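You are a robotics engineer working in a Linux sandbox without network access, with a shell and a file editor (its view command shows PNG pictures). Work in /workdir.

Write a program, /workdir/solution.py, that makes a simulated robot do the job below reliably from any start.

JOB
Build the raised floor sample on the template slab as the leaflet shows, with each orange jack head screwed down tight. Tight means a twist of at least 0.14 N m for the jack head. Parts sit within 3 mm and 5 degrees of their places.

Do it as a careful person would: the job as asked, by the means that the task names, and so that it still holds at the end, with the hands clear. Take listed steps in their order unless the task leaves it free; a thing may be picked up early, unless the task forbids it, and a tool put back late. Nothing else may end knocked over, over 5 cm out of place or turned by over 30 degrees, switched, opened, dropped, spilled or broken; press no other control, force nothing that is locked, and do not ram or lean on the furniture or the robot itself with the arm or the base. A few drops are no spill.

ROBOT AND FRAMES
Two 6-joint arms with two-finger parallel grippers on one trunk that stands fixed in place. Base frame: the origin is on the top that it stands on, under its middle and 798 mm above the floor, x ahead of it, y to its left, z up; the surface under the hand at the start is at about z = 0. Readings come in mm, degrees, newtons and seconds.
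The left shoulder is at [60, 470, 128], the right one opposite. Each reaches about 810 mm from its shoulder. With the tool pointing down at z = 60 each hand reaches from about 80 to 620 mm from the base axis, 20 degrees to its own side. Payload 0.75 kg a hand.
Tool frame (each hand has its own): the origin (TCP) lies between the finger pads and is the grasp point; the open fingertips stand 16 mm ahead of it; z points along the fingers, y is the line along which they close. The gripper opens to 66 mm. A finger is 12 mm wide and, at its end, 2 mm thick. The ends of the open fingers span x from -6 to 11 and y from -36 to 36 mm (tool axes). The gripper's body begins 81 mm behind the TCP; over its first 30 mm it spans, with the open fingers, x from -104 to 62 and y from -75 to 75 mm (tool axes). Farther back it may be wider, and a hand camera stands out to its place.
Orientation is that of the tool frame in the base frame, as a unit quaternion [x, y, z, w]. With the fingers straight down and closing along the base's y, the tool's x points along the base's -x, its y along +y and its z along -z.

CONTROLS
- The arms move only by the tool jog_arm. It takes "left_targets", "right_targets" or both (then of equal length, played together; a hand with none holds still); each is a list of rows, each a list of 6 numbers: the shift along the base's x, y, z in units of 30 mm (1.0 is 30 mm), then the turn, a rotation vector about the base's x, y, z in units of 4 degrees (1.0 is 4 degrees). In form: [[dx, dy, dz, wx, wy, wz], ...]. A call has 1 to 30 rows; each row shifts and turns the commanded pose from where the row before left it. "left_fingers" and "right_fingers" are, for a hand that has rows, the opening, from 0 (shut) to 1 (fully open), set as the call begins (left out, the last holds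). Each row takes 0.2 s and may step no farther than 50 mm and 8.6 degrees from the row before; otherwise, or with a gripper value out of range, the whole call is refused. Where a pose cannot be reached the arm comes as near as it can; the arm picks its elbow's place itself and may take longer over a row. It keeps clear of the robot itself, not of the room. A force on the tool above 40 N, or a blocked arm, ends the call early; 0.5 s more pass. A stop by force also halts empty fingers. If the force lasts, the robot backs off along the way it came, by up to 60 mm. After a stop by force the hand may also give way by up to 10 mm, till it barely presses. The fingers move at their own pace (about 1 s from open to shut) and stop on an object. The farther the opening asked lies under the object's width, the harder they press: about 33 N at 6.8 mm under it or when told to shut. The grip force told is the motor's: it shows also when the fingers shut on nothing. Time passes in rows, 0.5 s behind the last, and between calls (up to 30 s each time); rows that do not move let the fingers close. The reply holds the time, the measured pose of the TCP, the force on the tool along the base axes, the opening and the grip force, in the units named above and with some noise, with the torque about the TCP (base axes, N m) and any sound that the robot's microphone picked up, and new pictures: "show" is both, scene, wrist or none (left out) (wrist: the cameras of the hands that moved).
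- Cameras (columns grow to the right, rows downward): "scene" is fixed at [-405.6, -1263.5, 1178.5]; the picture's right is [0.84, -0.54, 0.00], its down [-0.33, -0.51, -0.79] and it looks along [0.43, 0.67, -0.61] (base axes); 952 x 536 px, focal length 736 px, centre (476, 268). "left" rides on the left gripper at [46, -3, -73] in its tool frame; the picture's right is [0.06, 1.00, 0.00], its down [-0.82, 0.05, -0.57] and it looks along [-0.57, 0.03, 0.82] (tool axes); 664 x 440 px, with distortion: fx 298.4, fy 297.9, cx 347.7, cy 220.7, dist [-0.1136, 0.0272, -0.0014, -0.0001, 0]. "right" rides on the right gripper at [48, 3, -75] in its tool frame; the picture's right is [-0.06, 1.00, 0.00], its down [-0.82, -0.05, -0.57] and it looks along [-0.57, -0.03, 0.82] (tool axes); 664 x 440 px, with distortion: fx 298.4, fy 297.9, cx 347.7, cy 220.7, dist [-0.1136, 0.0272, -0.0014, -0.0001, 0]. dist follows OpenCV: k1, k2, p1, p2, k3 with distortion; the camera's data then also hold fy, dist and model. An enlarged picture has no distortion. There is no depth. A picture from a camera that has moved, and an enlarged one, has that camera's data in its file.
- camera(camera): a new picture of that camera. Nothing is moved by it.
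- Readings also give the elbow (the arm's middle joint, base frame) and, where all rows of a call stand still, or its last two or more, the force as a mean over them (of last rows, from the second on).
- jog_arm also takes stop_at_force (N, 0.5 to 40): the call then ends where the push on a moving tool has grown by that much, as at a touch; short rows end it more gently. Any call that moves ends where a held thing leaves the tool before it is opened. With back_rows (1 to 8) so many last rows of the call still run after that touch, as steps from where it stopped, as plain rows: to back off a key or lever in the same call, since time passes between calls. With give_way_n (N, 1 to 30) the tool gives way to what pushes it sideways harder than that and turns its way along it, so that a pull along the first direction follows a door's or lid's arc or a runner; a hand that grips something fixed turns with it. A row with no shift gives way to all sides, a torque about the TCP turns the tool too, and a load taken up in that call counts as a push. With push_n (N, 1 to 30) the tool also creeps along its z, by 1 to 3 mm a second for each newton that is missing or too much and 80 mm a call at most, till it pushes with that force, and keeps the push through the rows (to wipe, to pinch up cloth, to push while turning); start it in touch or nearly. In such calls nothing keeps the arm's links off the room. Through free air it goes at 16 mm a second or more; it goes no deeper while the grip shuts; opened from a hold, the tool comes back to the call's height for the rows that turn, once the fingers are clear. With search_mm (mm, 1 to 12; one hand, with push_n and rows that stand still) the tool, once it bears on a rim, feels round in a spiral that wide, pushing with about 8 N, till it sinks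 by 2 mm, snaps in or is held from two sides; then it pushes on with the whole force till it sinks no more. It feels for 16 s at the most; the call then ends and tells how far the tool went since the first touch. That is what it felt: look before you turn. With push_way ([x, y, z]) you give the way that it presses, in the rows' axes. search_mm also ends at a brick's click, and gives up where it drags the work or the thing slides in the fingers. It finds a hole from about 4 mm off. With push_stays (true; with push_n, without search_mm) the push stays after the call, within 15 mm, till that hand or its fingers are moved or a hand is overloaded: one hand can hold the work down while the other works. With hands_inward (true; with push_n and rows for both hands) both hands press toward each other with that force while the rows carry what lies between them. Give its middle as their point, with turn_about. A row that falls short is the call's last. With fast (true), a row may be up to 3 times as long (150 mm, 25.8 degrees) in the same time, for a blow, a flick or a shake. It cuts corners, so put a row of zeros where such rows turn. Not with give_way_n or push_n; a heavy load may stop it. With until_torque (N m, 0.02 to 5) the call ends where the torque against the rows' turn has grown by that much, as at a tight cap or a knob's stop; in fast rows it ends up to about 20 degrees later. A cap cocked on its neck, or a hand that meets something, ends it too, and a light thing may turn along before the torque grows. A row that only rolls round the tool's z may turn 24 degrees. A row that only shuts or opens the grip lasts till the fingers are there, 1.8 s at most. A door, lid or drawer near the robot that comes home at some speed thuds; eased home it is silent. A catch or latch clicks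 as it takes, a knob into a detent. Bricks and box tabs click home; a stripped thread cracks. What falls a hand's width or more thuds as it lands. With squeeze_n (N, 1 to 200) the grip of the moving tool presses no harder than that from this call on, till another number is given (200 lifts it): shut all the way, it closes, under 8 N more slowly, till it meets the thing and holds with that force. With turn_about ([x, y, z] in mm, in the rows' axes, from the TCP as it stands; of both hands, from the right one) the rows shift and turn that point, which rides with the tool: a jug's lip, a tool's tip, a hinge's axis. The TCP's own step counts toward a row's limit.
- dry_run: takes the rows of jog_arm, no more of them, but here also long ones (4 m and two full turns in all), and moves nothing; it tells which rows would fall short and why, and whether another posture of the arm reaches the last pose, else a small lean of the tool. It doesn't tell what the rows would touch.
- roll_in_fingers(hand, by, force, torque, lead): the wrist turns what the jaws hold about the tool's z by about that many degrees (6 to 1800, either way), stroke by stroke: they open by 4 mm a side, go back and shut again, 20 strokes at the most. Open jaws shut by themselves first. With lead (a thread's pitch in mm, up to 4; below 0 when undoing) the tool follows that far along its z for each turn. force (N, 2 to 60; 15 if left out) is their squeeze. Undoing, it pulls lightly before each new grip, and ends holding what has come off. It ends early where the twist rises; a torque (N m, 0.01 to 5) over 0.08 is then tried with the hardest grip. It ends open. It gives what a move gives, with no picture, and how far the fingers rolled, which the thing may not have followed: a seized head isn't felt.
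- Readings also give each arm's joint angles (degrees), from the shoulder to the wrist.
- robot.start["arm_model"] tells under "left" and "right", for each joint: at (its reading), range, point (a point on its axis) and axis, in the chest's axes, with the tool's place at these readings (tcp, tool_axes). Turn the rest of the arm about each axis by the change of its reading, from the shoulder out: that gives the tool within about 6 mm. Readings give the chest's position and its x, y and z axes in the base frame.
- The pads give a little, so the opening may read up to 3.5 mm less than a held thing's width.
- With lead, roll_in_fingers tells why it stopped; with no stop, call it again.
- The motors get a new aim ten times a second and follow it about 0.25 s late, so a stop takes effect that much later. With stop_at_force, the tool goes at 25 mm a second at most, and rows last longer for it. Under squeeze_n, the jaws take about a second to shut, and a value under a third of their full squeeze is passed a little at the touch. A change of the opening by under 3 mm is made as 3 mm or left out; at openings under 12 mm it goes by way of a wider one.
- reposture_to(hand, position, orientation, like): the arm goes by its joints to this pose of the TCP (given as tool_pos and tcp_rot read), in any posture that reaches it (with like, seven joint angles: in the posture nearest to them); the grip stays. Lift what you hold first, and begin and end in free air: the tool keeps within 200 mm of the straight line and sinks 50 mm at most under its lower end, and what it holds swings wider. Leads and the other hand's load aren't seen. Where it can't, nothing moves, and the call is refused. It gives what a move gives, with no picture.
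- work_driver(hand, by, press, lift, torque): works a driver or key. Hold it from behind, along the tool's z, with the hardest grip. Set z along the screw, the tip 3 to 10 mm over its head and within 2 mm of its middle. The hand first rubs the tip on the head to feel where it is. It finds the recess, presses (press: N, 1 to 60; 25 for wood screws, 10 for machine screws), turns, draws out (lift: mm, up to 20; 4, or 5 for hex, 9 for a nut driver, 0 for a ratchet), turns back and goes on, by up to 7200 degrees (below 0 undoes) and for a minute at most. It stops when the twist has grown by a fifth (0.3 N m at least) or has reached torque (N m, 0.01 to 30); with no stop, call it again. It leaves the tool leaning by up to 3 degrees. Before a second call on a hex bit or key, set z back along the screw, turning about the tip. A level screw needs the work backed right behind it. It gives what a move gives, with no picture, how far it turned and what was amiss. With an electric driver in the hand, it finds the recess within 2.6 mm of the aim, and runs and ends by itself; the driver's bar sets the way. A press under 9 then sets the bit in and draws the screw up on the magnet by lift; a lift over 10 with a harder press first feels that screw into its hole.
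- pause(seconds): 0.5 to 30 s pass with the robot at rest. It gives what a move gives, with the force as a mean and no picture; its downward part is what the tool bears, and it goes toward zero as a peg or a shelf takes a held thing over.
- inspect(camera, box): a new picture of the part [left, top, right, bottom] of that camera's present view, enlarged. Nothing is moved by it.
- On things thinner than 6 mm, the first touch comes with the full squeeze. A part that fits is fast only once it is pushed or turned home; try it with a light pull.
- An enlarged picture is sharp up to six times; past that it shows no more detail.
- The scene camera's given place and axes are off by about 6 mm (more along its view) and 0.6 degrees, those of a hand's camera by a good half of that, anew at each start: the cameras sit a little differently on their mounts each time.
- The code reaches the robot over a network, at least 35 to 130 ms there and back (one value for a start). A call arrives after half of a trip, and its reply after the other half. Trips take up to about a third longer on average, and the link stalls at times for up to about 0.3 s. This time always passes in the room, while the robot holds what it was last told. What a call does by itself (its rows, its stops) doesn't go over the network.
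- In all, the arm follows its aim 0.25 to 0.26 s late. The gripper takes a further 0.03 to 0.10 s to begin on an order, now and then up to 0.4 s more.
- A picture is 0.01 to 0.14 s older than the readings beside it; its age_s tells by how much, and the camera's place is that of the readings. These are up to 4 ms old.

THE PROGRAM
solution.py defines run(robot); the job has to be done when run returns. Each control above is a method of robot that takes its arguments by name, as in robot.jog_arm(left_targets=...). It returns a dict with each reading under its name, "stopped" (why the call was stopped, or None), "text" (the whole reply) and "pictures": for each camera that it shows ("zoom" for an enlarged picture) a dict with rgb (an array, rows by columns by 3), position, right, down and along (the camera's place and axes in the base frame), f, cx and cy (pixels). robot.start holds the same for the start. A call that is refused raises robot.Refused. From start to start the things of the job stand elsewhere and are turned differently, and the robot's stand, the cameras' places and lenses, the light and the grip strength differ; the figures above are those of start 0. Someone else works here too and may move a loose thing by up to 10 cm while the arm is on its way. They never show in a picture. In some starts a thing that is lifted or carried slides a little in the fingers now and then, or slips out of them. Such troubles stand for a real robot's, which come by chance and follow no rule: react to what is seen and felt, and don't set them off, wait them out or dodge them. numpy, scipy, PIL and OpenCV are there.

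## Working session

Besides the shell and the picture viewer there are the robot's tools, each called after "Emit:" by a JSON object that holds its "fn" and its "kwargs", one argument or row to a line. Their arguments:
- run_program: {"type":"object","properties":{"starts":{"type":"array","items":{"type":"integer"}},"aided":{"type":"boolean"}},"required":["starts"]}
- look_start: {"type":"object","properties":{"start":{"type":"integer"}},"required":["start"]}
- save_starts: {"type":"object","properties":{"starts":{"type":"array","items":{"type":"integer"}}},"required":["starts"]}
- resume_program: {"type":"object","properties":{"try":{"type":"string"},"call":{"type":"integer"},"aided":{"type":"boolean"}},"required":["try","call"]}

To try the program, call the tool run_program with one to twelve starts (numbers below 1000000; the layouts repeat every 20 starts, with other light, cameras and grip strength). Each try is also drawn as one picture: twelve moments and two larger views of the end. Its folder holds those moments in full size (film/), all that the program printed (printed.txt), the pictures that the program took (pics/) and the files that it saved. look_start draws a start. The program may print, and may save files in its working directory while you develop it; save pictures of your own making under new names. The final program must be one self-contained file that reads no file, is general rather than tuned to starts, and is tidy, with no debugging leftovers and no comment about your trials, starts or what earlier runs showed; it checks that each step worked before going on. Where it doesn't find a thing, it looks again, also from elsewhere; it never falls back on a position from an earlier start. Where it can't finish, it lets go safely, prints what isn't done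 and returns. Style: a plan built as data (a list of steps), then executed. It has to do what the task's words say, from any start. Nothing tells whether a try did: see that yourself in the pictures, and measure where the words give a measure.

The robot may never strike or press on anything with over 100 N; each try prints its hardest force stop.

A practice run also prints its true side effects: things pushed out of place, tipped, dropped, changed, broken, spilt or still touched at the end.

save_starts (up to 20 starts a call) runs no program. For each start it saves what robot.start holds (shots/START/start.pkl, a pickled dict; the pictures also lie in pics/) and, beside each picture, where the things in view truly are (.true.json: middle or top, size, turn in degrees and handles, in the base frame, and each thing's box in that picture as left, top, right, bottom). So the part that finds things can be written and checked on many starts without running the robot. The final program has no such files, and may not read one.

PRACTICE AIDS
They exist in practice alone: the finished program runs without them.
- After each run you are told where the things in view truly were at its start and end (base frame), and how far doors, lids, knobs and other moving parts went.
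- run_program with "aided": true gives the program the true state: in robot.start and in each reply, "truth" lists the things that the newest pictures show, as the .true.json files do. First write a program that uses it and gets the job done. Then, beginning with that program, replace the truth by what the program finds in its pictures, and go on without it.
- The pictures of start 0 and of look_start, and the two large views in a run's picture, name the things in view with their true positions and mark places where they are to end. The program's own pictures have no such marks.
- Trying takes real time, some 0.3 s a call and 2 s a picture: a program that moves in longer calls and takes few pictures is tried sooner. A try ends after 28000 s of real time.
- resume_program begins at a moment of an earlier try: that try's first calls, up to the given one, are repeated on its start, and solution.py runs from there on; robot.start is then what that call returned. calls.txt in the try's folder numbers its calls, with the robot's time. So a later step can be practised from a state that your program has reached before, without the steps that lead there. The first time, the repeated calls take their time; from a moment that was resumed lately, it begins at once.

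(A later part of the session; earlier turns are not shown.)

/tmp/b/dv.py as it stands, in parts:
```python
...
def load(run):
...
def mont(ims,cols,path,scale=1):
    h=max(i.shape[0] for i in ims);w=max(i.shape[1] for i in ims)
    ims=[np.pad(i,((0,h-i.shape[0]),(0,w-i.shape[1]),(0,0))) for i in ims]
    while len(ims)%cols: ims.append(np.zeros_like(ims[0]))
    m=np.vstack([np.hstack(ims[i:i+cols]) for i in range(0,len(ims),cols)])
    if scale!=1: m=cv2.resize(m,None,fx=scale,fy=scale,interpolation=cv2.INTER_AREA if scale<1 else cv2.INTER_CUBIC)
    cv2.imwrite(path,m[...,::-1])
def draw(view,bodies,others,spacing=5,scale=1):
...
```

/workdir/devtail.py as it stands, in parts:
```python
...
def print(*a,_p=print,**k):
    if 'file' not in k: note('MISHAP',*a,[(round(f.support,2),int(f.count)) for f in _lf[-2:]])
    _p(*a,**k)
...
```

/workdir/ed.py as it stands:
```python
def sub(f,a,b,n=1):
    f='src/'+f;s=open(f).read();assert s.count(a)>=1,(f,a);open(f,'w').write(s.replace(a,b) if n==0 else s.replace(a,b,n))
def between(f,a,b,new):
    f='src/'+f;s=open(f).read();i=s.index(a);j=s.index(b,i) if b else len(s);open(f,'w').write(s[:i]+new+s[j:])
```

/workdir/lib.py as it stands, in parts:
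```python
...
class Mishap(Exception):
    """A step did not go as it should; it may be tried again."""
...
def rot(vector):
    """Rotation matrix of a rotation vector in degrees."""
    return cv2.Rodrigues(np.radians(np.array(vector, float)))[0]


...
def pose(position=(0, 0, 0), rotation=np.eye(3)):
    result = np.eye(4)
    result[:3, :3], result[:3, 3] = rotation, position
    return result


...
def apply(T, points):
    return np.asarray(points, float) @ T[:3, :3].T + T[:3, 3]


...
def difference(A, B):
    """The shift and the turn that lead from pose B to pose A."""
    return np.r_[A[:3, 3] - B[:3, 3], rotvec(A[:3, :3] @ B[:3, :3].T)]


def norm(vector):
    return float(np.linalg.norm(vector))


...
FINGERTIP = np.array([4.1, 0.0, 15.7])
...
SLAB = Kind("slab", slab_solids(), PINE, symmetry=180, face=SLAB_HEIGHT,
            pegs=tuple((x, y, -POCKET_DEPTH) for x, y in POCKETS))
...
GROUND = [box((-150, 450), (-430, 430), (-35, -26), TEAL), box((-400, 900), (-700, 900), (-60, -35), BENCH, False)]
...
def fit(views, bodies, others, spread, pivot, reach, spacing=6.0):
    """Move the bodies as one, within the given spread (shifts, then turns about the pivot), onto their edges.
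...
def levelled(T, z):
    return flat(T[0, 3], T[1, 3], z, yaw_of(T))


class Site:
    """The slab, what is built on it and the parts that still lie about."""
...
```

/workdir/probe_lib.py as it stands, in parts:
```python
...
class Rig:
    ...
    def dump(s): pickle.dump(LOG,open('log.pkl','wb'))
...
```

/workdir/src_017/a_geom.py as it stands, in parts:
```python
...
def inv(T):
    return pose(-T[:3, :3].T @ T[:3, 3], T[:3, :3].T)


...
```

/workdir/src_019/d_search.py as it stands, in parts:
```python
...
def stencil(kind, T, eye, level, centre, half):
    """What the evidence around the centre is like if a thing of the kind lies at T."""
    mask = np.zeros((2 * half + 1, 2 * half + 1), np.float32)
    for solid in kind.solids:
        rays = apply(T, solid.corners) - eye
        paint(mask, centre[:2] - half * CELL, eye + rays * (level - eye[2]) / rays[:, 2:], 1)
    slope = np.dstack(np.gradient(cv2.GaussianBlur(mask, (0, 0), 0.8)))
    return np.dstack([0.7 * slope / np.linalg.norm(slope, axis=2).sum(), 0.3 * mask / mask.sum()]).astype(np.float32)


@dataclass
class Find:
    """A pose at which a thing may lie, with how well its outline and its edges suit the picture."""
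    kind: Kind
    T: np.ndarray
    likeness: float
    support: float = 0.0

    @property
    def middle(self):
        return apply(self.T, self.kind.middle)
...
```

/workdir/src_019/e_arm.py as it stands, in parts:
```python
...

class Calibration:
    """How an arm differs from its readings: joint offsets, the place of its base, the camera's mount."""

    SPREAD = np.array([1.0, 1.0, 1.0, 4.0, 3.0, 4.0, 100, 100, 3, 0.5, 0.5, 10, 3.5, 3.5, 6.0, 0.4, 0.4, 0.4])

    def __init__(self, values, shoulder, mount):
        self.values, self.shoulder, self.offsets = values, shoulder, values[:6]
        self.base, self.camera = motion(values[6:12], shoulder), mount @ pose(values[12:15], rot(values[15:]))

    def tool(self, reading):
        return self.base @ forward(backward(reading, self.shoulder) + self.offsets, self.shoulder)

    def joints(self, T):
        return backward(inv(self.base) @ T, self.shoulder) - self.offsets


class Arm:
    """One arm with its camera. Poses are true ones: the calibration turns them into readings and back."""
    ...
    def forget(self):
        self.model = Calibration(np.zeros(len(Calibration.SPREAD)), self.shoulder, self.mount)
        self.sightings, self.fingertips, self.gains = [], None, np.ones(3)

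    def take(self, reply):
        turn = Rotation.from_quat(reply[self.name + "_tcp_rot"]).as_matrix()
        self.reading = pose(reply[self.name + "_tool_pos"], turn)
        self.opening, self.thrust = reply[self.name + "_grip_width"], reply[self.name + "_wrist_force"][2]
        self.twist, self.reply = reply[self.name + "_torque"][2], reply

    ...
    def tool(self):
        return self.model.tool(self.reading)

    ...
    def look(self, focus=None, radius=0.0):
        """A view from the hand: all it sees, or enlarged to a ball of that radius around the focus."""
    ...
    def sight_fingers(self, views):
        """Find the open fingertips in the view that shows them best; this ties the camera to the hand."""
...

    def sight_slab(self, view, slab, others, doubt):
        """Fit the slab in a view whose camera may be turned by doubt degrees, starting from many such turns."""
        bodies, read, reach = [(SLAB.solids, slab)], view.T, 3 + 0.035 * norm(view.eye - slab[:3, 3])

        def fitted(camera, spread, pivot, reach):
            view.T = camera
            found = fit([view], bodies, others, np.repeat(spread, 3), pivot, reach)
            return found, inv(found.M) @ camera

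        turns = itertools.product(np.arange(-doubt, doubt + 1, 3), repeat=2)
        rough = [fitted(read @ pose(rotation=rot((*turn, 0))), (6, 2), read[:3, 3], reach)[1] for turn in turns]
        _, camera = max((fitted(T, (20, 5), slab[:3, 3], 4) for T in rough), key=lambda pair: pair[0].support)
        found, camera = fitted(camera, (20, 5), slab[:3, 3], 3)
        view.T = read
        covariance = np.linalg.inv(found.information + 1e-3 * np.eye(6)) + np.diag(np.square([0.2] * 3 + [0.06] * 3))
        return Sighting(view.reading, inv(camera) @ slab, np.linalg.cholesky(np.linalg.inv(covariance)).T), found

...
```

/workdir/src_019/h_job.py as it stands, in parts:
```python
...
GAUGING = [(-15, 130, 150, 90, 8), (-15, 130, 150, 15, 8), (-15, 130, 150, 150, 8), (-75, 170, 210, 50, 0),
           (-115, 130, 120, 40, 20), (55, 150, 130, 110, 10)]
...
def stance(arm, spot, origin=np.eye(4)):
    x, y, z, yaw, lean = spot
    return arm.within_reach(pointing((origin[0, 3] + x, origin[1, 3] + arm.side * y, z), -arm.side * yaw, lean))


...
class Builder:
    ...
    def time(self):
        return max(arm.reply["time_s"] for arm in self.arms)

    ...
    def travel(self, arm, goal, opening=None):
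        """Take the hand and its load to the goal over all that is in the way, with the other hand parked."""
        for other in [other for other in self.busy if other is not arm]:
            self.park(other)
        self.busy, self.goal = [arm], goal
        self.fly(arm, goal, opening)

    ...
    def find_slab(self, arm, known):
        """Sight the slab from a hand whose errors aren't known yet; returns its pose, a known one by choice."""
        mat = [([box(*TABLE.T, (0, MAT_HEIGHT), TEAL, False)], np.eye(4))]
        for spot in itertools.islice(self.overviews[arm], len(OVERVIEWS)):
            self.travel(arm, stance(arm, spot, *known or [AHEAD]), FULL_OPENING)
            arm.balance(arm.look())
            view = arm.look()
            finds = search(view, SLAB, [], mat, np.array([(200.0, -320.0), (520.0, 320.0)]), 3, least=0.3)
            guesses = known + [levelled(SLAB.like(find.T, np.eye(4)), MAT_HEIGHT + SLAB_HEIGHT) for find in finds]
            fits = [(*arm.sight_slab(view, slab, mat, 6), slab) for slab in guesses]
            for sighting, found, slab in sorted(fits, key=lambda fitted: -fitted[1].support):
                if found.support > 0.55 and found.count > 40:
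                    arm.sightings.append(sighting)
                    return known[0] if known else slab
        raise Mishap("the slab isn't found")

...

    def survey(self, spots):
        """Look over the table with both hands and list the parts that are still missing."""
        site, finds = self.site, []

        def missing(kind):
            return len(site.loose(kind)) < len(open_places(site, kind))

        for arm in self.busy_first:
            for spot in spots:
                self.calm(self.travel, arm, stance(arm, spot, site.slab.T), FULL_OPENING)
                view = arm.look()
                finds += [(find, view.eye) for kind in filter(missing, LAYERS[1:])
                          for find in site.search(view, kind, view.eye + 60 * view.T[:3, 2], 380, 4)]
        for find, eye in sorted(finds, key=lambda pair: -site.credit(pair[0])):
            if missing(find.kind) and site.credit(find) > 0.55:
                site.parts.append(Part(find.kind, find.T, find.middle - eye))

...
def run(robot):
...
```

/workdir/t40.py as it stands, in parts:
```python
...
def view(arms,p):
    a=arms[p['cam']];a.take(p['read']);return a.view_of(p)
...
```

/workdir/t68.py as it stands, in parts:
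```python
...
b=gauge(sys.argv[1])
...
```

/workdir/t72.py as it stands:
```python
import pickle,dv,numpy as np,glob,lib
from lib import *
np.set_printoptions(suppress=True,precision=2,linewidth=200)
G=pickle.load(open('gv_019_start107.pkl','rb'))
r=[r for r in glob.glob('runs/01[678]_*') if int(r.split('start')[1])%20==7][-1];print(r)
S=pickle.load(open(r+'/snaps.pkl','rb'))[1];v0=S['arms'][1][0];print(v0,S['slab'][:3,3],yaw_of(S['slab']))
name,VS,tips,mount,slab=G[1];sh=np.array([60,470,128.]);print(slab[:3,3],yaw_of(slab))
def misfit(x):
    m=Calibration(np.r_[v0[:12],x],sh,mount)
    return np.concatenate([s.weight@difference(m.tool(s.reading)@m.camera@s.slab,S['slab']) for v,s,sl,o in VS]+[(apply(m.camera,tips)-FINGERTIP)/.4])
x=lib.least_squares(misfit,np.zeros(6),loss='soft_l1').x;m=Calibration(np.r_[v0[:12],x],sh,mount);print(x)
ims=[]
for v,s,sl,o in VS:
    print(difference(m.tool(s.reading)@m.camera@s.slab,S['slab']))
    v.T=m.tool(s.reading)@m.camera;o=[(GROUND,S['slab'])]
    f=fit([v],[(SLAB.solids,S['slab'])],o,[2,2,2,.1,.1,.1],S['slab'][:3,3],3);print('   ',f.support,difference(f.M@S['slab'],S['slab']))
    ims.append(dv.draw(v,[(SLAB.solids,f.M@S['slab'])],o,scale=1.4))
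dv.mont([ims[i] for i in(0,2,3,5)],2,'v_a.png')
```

```bash
cd /workdir && sed -i "s|r=\[r for r in glob.*|r='runs/018_start67'|" t72.py && python3 t72.py; head -30 runs/016_start47/notes.txt | cut -c1-200
```

```text
[ 0.01  0.1  -0.52 -1.29  0.92  3.97 -2.01  2.09  0.15 -0.04  0.26  1.03  0.69 -1.19 -1.79  0.32 -0.22 -0.1 ] [347.2   23.16  35.  ] 0.7361752038201775
[346.41  22.95  35.  ] 0.8120593201303079
[ 2.19  3.24 -0.73  0.79 -0.21 -0.06]
[-0.25  1.69  3.6  -3.17 -0.22  0.12]
    0.7038303899360225 [-0.29  2.9  -1.41  0.02  0.    0.01]
[-0.12  0.07  2.18 -0.85  0.54 -0.22]
    0.630445945033811 [-0.07 -0.29 -0.58  0.21  0.04 -0.02]
[ 0.35 -1.19 -0.38  1.69  0.8   1.31]
    0.6426853290333048 [-0.3  -2.58 -0.88  0.03 -0.02 -0.01]
[ 0.53 -3.3  -0.51  0.21 -0.25  0.04]
    0.5889409787713248 [ 0.6  -3.27 -0.35  0.01 -0.02  0.02]
[-0.97  0.91 -0.93  0.38  0.66  0.04]
    0.6847676754792115 [-0.86  0.54 -1.8   0.04  0.03  0.02]
[-1.34 -1.03  0.33 -0.79  0.51 -0.9 ]
    0.5337585637401926 [ 0.61 -0.67 -1.81  0.06  0.05 -0.01]
[ 1.33 -0.27  0.96 -0.85 -0.69  0.45]
    0.6009674411736451 [ 0.75 -0.59 -1.47  0.12  0.04  0.  ]
[203 t0 w1] STEP 6 screw jack head at (60, -95)
[203 t0 w1]   reaching right [409.2 -69.8  88.9 180.  -90. ]
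[205 t281 w4]     locate [(0.76, 207)] slab [347.3  23.5  35.    0.    0.7] corr [ 0.1 -0.1 -0.8  0.1  0.1  0. ]
[205 t281 w4]     refit jack head 0.78 [ 0.4 -0.6 12.1 -1.2  0.3 -0. ]
[205 t281 w4]     refit jack head 0.77 [ 0.3 -0.6  6.1 -1.1  0.4 -0. ]
[205 t281 w4]     refit jack head 0.77 [ 0.2 -0.8  0.2 -1.3  0.5 -0. ]
[205 t281 w4]   measured True jack head [ 60.5 -95.2  26.7   1.2 120. ]
[205 t281 w4] left 12.13 home [408.6 -70.3  49.6]
[206 t285 w9]     free q5 -160.2 lag [ 3.1 -0.6  0.3 -1.2  0.8 -0.1] F [1.5 0.5 1.2] M [-0.08, 0.09, 0.0] w 65.9 at [411.7 -71.  124.8]
[210 t288 w14]   down [-0.2 -0.1  0.6 -0.   0.  -0.1] F 0.4
[211 t290 w16]     grip q5 -160.0 lag [ 1.8 -0.4 -9.1 -1.9  1.2  0.2] F [ 0.7  1.2 -0.1] M [-0.03, -0.02, -0.04] w 50.0 at [407.6 -69.6  87.6]
[212 t291 w19]     load q5 -159.9 lag [ 5.4  3.3  9.5  0.2 -0.6  0.2] F [4.5 4.6 9. ] M [-0.03, -0.09, -0.04] w 50.0 at [407.1 -70.6  86.9]
[213 t293 w23]     roll q5 -118.2 lag [ 5.3  2.9  9.2  0.3 -0.6  0.5] F [3.9 4.  6.7] M [-0.01, 0.02, 0.06] w 50.0 at [407.  -71.   86.6]
[214 t295 w27]     roll q5 -76.4 lag [ 5.1  3.1  8.8  0.3 -0.5  0.6] F [4.5 4.8 5.1] M [0.1, -0.11, 0.04] w 50.0 at [406.8 -70.8  86.2]
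[215 t297 w32]     roll q5 -34.3 lag [ 5.4  2.9  8.4  0.3 -0.5  0.5] F [8.1 7.2 9.1] M [-0.04, 0.04, 0.03] w 50.0 at [407.1 -71.   85.8]
[216 t299 w35]     roll q5 7.5 lag [ 5.4  2.7  8.4  0.4 -0.5  0.6] F [3.4 3.2 5.2] M [0.16, -0.13, 0.02] w 50.0 at [407.1 -71.2  85.8]
[217 t301 w39]     roll q5 49.7 lag [ 5.4  2.7  7.5  0.4 -0.4  0.3] F [4.7 4.8 3.4] M [0.1, -0.05, 0.07] w 50.0 at [407.1 -71.2  84.9]
[218 t302 w43]     roll q5 91.9 lag [ 5.4  2.8  7.1  0.5 -0.4  0.2] F [5.6 5.6 0.6] M [0.3, -0.23, 0.02] w 50.0 at [407.1 -71.1  84.5]
[219 t305 w46]     roll q5 133.7 lag [ 5.8  2.3  5.9  0.2 -0.4  0.4] F [2.2 1.7 1.9] M [0.2, -0.29, 0.08] w 50.0 at [407.5 -71.6  83.3]
[220 t306 w49]     roll q5 157.9 lag [ 5.5  2.2  5.7  0.2 -0.6  0.3] F [3.8 3.8 4. ] M [0.11, -0.26, 0.04] w 50.0 at [407.2 -71.7  83.1]
[220 t306 w49] total 317.8 left 8.6
[221 t307 w51]     unload q5 158.2 lag [ 3.1 -0.8 -5.1 -1.   0.5 -0.1] F [2.7 1.  0.1] M [0.16, -0.21, 0.0] w 50.0 at [407.2 -71.9  83.3]
[222 t308 w52]     open q5 158.2 lag [ 1.6 -2.2 -4.6 -1.3  0.8 -0.1] F [-2.  -2.5 -0.4] M [0.05, -0.09, 0.01] w 65.9 at [405.7 -73.3  83.7]
[223 t310 w54]     up q5 158.2 lag [  1.9  -1.5 -12.4  -2.1   1.4  -0. ] F [ 0.2  0.5 -1.5] M [0.04, -0.03, 0.01] w 65.9 at [406.  -72.7 113.7]
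[225 t318 w64]     free q5 -159.7 lag [-0.3 -0.8  2.  -1.   0.6 -0.3] F [0.3 0.4 0.7] M [-0.03, 0.07, 0.0] w 65.9 at [408.2 -71.1 123. ]
[229 t322 w68]   down [-1.3  0.9  1.   0.3  0.2  0.3] F 0.5
[230 t324 w71]     grip q5 -160.4 lag [ 0.2  0.4  2.1 -0.8  0.6  0.1] F [-0.2  0.   1.9] M [0.03, -0.07, 0.04] w 50.2 at [407.8 -70.   83.1]
[231 t325 w73]     load q5 -160.4 lag [ 4.5  5.1 21.1  1.3 -1.3  0.3] F [ 3.9  5.2 16.2] M [-0.05, 0.12, -0.04] w 50.2 at [407.6 -70.4  82.9]
[232 t326 w76]     roll q5 -130.7 lag [ 4.6  4.5 20.8  1.1 -1.2  0.6] F [ 2.7  2.  13.3] M [0.2, -0.1, 0.04] w 50.2 at [407.7 -71.   82.6]
[233 t328 w80]     roll q5 -100.9 lag [ 4.5  4.7 20.4  1.2 -1.2  0.7] F [ 4.6  5.4 15.9] M [0.06, -0.02, 0.01] w 50.2 at [407.8 -71.4  82.2]
```

View /workdir/v_a.png

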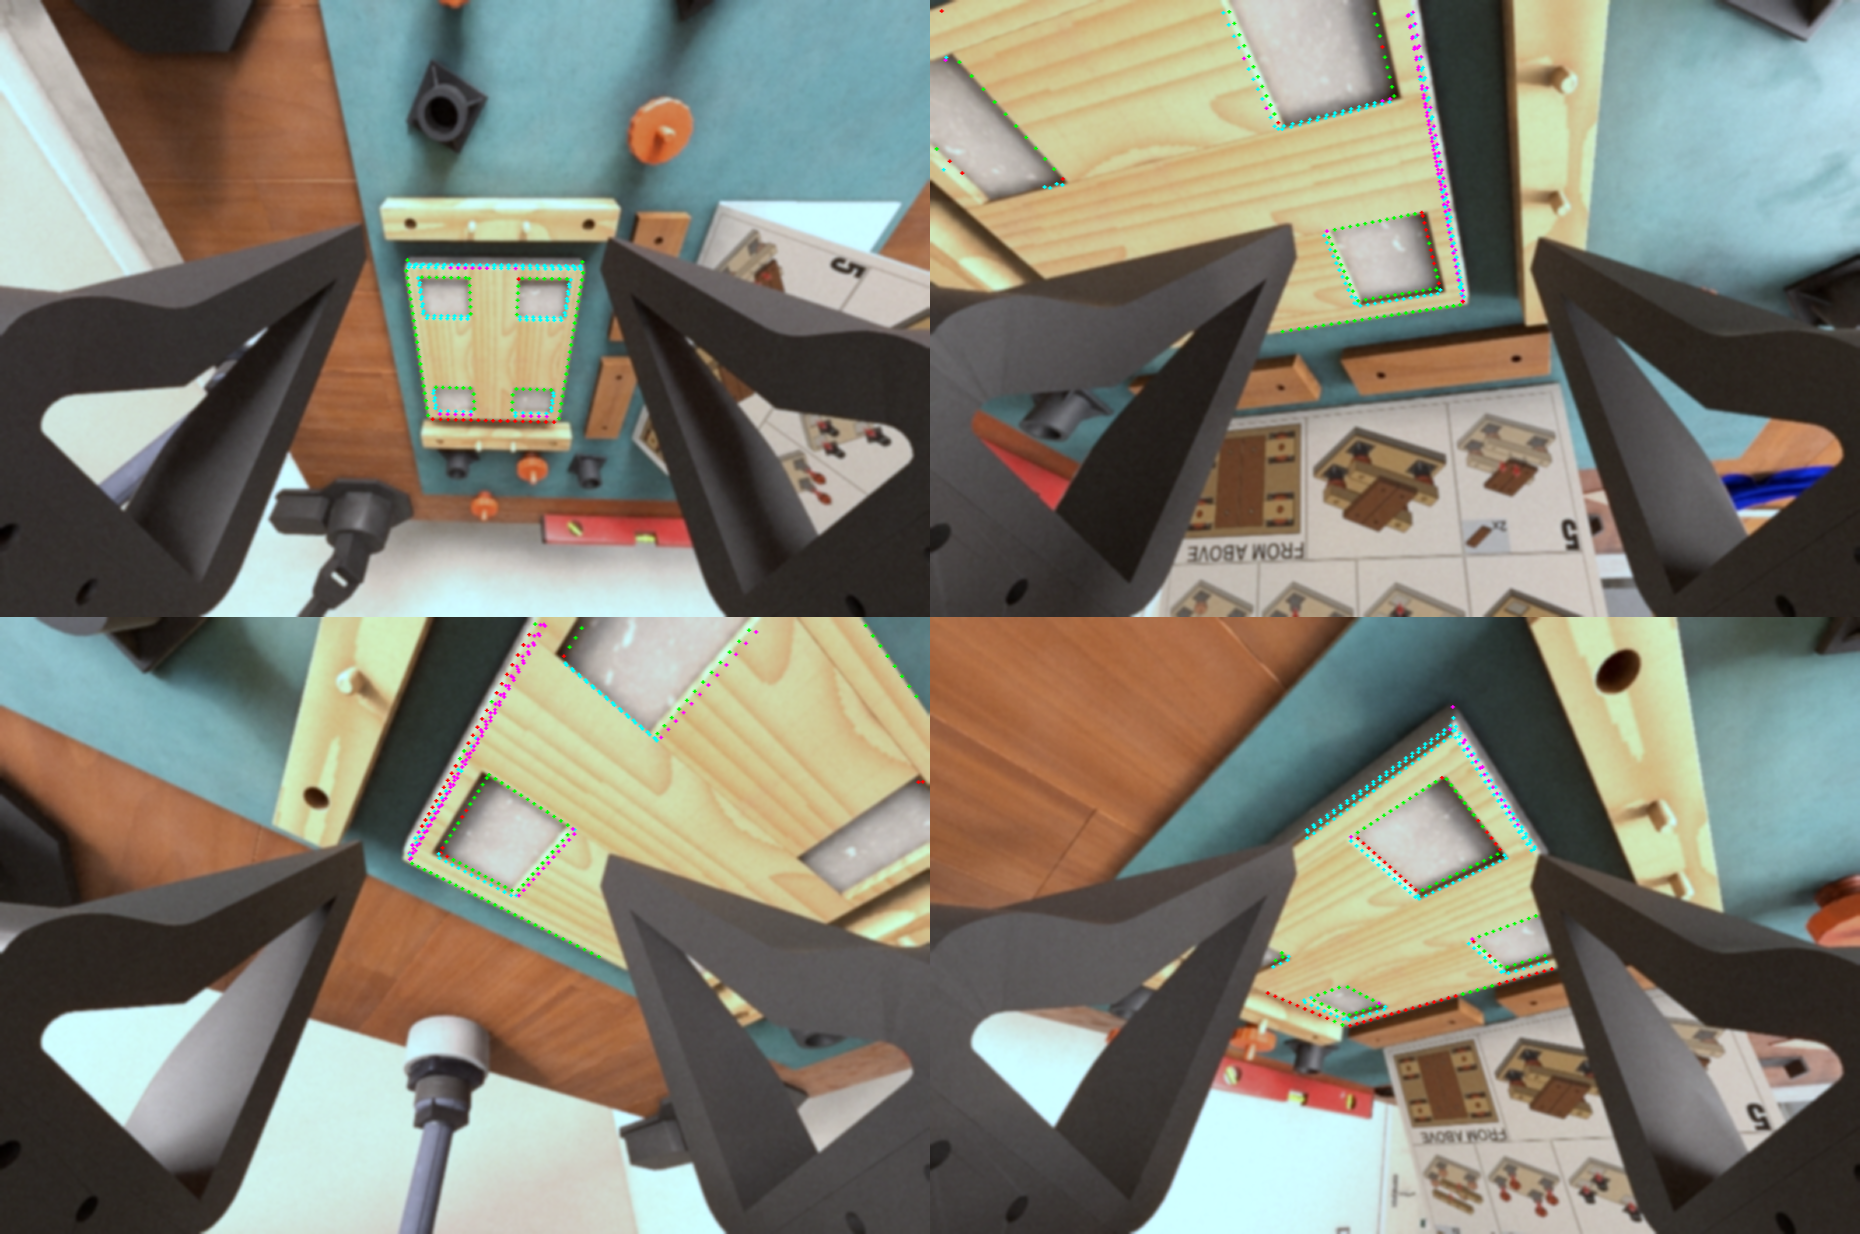

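```bash
cd /workdir && cat ed.py build.sh mk.sh; nproc; ls shots | tr '\n' ' '
```

```text
def sub(f,a,b,n=1):
    f='src/'+f;s=open(f).read();assert s.count(a)>=1,(f,a);open(f,'w').write(s.replace(a,b) if n==0 else s.replace(a,b,n))
def between(f,a,b,new):
    f='src/'+f;s=open(f).read();i=s.index(a);j=s.index(b,i) if b else len(s);open(f,'w').write(s[:i]+new+s[j:])
#!/bin/bash
cd /workdir; cat src/*.py > lib.py
#!/bin/sh
# mk.sh [extra.py ...] -> solution.py (program + dev harness)
./build.sh; cat lib.py devtail.py "$@" > solution.py; python3 -c "import ast;ast.parse(open('solution.py').read())"
2
0 1 10 107 11 12 13 14 15 16 17 18 19 2 3 4 5 6 7 8 9 
```

Emit:
{"fn": "save_starts", "kwargs": {
  "starts": [113,117,112,100,103,110,111,114,118,102,105,60,63,67,71,73,75,76,79,86]
}}

```text
shots/113: start.pkl, pics/000_scene.true.json, pics/000_right.true.json, pics/000_left.true.json
shots/117: start.pkl, pics/000_scene.true.json, pics/000_right.true.json, pics/000_left.true.json
shots/112: start.pkl, pics/000_scene.true.json, pics/000_right.true.json, pics/000_left.true.json
shots/100: start.pkl, pics/000_scene.true.json, pics/000_right.true.json, pics/000_left.true.json
shots/103: start.pkl, pics/000_scene.true.json, pics/000_right.true.json, pics/000_left.true.json
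shots/110: start.pkl, pics/000_scene.true.json, pics/000_right.true.json, pics/000_left.true.json
shots/111: start.pkl, pics/000_scene.true.json, pics/000_right.true.json, pics/000_left.true.json
shots/114: start.pkl, pics/000_scene.true.json, pics/000_right.true.json, pics/000_left.true.json
shots/118: start.pkl, pics/000_scene.true.json, pics/000_right.true.json, pics/000_left.true.json
shots/102: start.pkl, pics/000_scene.true.json, pics/000_right.true.json, pics/000_left.true.json
shots/105: start.pkl, pics/000_scene.true.json, pics/000_right.true.json, pics/000_left.true.json
shots/60: start.pkl, pics/000_scene.true.json, pics/000_right.true.json, pics/000_left.true.json
shots/63: start.pkl, pics/000_scene.true.json, pics/000_right.true.json, pics/000_left.true.json
shots/67: start.pkl, pics/000_scene.true.json, pics/000_right.true.json, pics/000_left.true.json
shots/71: start.pkl, pics/000_scene.true.json, pics/000_right.true.json, pics/000_left.true.json
shots/73: start.pkl, pics/000_scene.true.json, pics/000_right.true.json, pics/000_left.true.json
shots/75: start.pkl, pics/000_scene.true.json, pics/000_right.true.json, pics/000_left.true.json
shots/76: start.pkl, pics/000_scene.true.json, pics/000_right.true.json, pics/000_left.true.json
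shots/79: start.pkl, pics/000_scene.true.json, pics/000_right.true.json, pics/000_left.true.json
shots/86: start.pkl, pics/000_scene.true.json, pics/000_right.true.json, pics/000_left.true.json
```

```bash
cd /workdir && python3 - <<'EOF'
from ed import *
between('e_arm.py','@dataclass\nclass Sighting','class Calibration','''@dataclass
class Sighting:
    """Where a view shows the slab in its camera's frame, how surely, and how well the edges bear that out."""
    view: View
    slab: np.ndarray
    weight: np.ndarray
    support: float


''')
between('e_arm.py','    def sight_slab(',None,'''    def sight_slab(self, view, slab, others, doubt=0):
        """Fit the slab in a view near where the calibration puts it, or with the camera turned by up to doubt."""
        camera = self.model.tool(view.reading) @ self.model.camera

        def fitted(camera, spread, pivot, reach):
            view.T = camera
            found = fit([view], [(SLAB.solids, slab)], others, np.repeat(spread, 3), pivot, reach)
            return found, inv(found.M) @ camera

        if doubt:
            turns = itertools.product(np.arange(-doubt, doubt + 1, 3), repeat=2)
            eye, reach = camera[:3, 3], 3 + 0.035 * norm((camera - slab)[:3, 3])
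            rough = [fitted(camera @ pose(rotation=rot((*turn, 0))), (6, 2), eye, reach)[1] for turn in turns]
            _, camera = max((fitted(T, (20, 5), slab[:3, 3], 4) for T in rough), key=lambda pair: pair[0].support)
        found, camera = fitted(camera, (20, 5) if doubt else (4, 0.4), slab[:3, 3], 3 if doubt else 5)
        covariance = np.linalg.inv(found.information + 1e-3 * np.eye(6)) + np.diag(np.square([0.2] * 3 + [0.06] * 3))
        return Sighting(view, inv(camera) @ slab, np.linalg.cholesky(np.linalg.inv(covariance)).T,
                        found.support * min(found.count / 40, 1))

    def calibrate(self, slab):
        """Find the calibration that agrees with the sightings, trusting less those that the others speak against."""
        sightings = [sighting for sighting in self.sightings if sighting.support > 0.5]

        def misses(model):
            return np.reshape([s.weight @ difference(model.tool(s.view.reading) @ model.camera @ s.slab, slab)
                               for s in sightings], (-1, 6))

        def misfit(values, trust):
            model = Calibration(values, self.shoulder, self.mount)
            tips = [] if self.fingertips is None else (apply(model.camera, self.fingertips) - FINGERTIP) / 0.4
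            return np.r_[values / Calibration.SPREAD, (trust * misses(model)).ravel(), tips]

        trust = 1.0
        for _ in range(4):
            values = least_squares(misfit, self.model.values, method="lm", args=(trust,)).x
            self.model = Calibration(values, self.shoulder, self.mount)
            trust = 1 / np.hypot(1, np.linalg.norm(misses(self.model), axis=1, keepdims=True) / 2.5)
        return int((trust > 0.4).sum())
''')
between('h_job.py','            fits = [(*arm.sight_slab','    def survey(','''            sightings = [(arm.sight_slab(view, slab, mat, 6), slab) for slab in guesses]
            sighting, slab = max(sightings, key=lambda pair: pair[0].support, default=(None, None))
            if sighting and sighting.support > 0.55:
                arm.sightings.append(sighting)
                return known[0] if known else slab
        raise Mishap("the slab isn't found")

    def gauge(self, _step):
        """Calibrate both arms on the slab, which also fixes where the slab is."""
        self.site, known = None, []
        for arm in self.arms:
            arm.forget()
            slab, closeups = self.find_slab(arm, known), []
            for index, spot in enumerate(GAUGING):
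                slab = self.adjust(arm, slab)
                self.travel(arm, stance(arm, spot, slab))
                closeups.append(arm.look(apply(arm.tool, FINGERTIP), 34))
                arm.sightings.append(arm.sight_slab(arm.look(), slab, [(GROUND, slab)], 6 if index < 2 else 3))
            arm.sight_fingers(closeups)
            for _ in range(4):
                slab = self.adjust(arm, slab)
                arm.sightings = [arm.sight_slab(sighting.view, slab, [(GROUND, slab)]) for sighting in arm.sightings]
            if arm.calibrate(slab) < 4:
                raise Mishap(f"the {arm.name} camera didn't see the slab well enough")
            known = [slab]
        self.site = Site(known[0])

    def adjust(self, arm, slab):
        """Calibrate an arm; the first arm's base says where the slab is."""
        arm.calibrate(slab)
        if arm is self.arms[0]:
            slab = levelled(inv(arm.model.base) @ slab, slab[2, 3])
            arm.calibrate(slab)
        return slab

''')
sub('d_search.py','''    return np.dstack([0.7 * slope / np.linalg.norm(slope, axis=2).sum(), 0.3 * mask / mask.sum()]).astype(np.float32)''','''    rim, area = max(np.linalg.norm(slope, axis=2).sum(), 1), max(mask.sum(), 1)
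    return np.dstack([0.7 * slope / rim, 0.3 * mask / area]).astype(np.float32)''')
EOF
./build.sh; cat > t73.py <<'EOF'
import sys;from t40 import *
class Replay:
    class Refused(Exception): pass
    def __init__(s,run):
        s.L,s.P=dv.load('runs/'+run);s.i=0;s.start=pickle.load(open('shots/%s/start.pkl'%run.split('start')[1],'rb'))
    def inspect(s,**k):
        p=s.P[s.i];s.i+=1;return dict(pictures={'zoom':p})
def gauge(run,verbose):
    r=Replay(run);b=Builder(r)
    b.travel=lambda arm,*_: arm.take(r.P[r.i]['read'])
    cal=Arm.calibrate;last={}
    def c(a,slab):
        n=cal(a,slab)
        m=np.array([norm(s.weight@difference(a.model.tool(s.view.reading)@a.model.camera@s.slab,slab)) for s in a.sightings]);last[a.name]=m
        if verbose and a.fingertips is not None: print('  ',a.name,n,m.round(1),np.array([s.support for s in a.sightings]),a.model.values[[1,2,3,4,5,8,9,10,12,13,14]].round(1))
        return n
    Arm.calibrate=c;t=time.time()
    try: b.gauge(None)
    except Mishap as e: print(e)
    Arm.calibrate=cal
    try: old=pickle.load(open('runs/'+run+'/snaps.pkl','rb'))[1]
    except KeyError: old=None
    for i,a in enumerate(b.arms):
        print(run[-3:],a.name[0],last[a.name].round(1),'min sup %.2f'%min(s.support for s in a.sightings),a.model.values[[1,2,3,4,5,8,9,10,12,13,14]].round(1),'' if not old else 'old %s'%old['arms'][i][0][[1,2,3,4,5]].round(1),'%.0fs'%(time.time()-t),flush=True)
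    return b
if __name__=='__main__':
    for r in sys.argv[1:]: gauge(r,len(sys.argv)==2)
EOF
OMP_NUM_THREADS=1 python3 t73.py 019_start107
```

```text
   right 7 [0.8 0.8 1.5 1.3 2.1 2.8 1.8] [0.65 0.66 0.67 0.68 0.68 0.63 0.61] [ 0.1 -0.3  1.6 -1.4 -1.7 -0.  -0.1  0.1  2.3 -0.5  1.1]
   right 7 [0.8 0.8 1.5 1.3 2.1 2.8 1.8] [0.65 0.66 0.67 0.68 0.68 0.63 0.61] [ 0.1 -0.3  1.6 -1.4 -1.7 -0.  -0.1  0.1  2.3 -0.5  1.1]
   right 7 [0.7 0.4 0.9 1.2 0.8 0.9 0.8] [0.65 0.66 0.64 0.68 0.68 0.59 0.58] [ 0.1 -0.4  1.5 -1.3 -1.7 -0.7 -0.   0.1  2.3 -0.7  1.2]
   right 7 [0.7 0.4 0.9 1.2 0.8 0.9 0.8] [0.65 0.66 0.64 0.68 0.68 0.59 0.58] [ 0.1 -0.4  1.5 -1.3 -1.7 -0.7 -0.   0.1  2.3 -0.7  1.2]
   right 7 [0.7 0.4 0.9 1.2 0.7 0.9 0.7] [0.65 0.66 0.65 0.68 0.69 0.59 0.57] [ 0.1 -0.4  1.5 -1.3 -1.7 -0.7 -0.   0.1  2.4 -0.7  1.1]
   right 7 [0.7 0.4 0.9 1.2 0.7 0.9 0.7] [0.65 0.66 0.65 0.68 0.69 0.59 0.57] [ 0.1 -0.4  1.5 -1.3 -1.7 -0.7 -0.   0.1  2.4 -0.7  1.1]
   right 7 [0.7 0.4 0.9 1.2 0.7 0.9 0.8] [0.65 0.66 0.65 0.69 0.69 0.59 0.57] [ 0.1 -0.4  1.5 -1.3 -1.7 -0.7 -0.   0.1  2.4 -0.7  1.1]
   right 7 [0.7 0.4 0.9 1.2 0.7 0.9 0.8] [0.65 0.66 0.65 0.69 0.69 0.59 0.57] [ 0.1 -0.4  1.5 -1.3 -1.7 -0.7 -0.   0.1  2.4 -0.7  1.1]
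   right 7 [0.7 0.4 0.9 1.2 0.7 0.9 0.8] [0.65 0.66 0.65 0.69 0.69 0.59 0.58] [ 0.1 -0.4  1.5 -1.3 -1.7 -0.7 -0.   0.1  2.4 -0.7  1.1]
   left 1 [ 9.1  6.4 13.5  5.4  6.5  6.6  6.4] [0.74 0.65 0.65 0.61 0.69 0.6  0.61] [-0.5  0.2 -0.8  1.   4.3  2.1  0.3  0.3  1.8  1.4 -1.5]
   left 4 [ 1.4  8.7  4.1 11.3  0.8  1.3  8.7] [0.71 0.65 0.61 0.58 0.69 0.59 0.62] [-0.1  0.1 -1.1  0.6  4.2  3.6  0.3  0.1  2.1  1.  -1.5]
   left 4 [ 1.   0.7  6.8  8.9  0.8  0.9 10.1] [0.69 0.63 0.63 0.58 0.7  0.58 0.61] [-0.1 -0.1 -1.2  0.6  4.3  1.9  0.1  0.4  1.7  0.9 -1.5]
   left 5 [ 0.8  0.8  8.5 10.4  0.7  1.2  1.5] [0.69 0.64 0.63 0.59 0.7  0.58 0.59] [-0.3  0.1 -1.1  0.6  4.3  1.1 -0.   0.4  1.6  1.  -1.4]
   left 5 [0.8 0.8 7.5 8.7 0.8 1.1 1.5] [0.69 0.64 0.63 0.59 0.7  0.58 0.59] [-0.3  0.2 -1.1  0.6  4.3  1.  -0.   0.4  1.6  1.  -1.4]
107 r [0.7 0.4 0.9 1.2 0.7 0.9 0.8] min sup 0.58 [ 0.1 -0.4  1.5 -1.3 -1.7 -0.7 -0.   0.1  2.4 -0.7  1.1]  32s
107 l [0.8 0.8 7.5 8.7 0.8 1.1 1.5] min sup 0.58 [-0.3  0.2 -1.1  0.6  4.3  1.  -0.   0.4  1.6  1.  -1.4]  32s
```

```bash
cd /workdir && cat > t74.py <<'EOF'
from t73 import *
import cv2
b=gauge('019_start107',False);a=b.arms[1];slab=b.site.slab.T;ims=[];o=[(GROUND,slab)]
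pickle.dump((a.sightings,a.model,slab),open('g107.pkl','wb'))
for i,(x0,y0) in((2,(230,0)),(3,(260,0))):
    s=a.sightings[i];v=s.view
    for T in(a.model.tool(v.reading)@a.model.camera,slab@inv(s.slab)):
        v.T=T;ims.append(dv.draw(v,[(SLAB.solids,slab)],o,scale=3.5,spacing=7)[int(y0*3.5):int((y0+245)*3.5),int(x0*3.5):int((x0+230)*3.5)])
    print(difference(a.model.tool(v.reading)@a.model.camera@s.slab,slab))
dv.mont(ims,2,'v_a.png')
EOF
OMP_NUM_THREADS=1 python3 t74.py
```

```text
107 r [0.7 0.4 0.9 1.2 0.7 0.9 0.8] min sup 0.58 [ 0.1 -0.4  1.5 -1.3 -1.7 -0.7 -0.   0.1  2.4 -0.7  1.1]  31s
107 l [0.8 0.8 7.5 8.7 0.8 1.1 1.5] min sup 0.58 [-0.3  0.2 -1.1  0.6  4.3  1.  -0.   0.4  1.6  1.  -1.4]  31s
[ 0.25 -2.46 -1.42  0.34 -0.41  0.01]
[ 0.67 -2.51 -1.03  0.71  0.29 -0.02]
```

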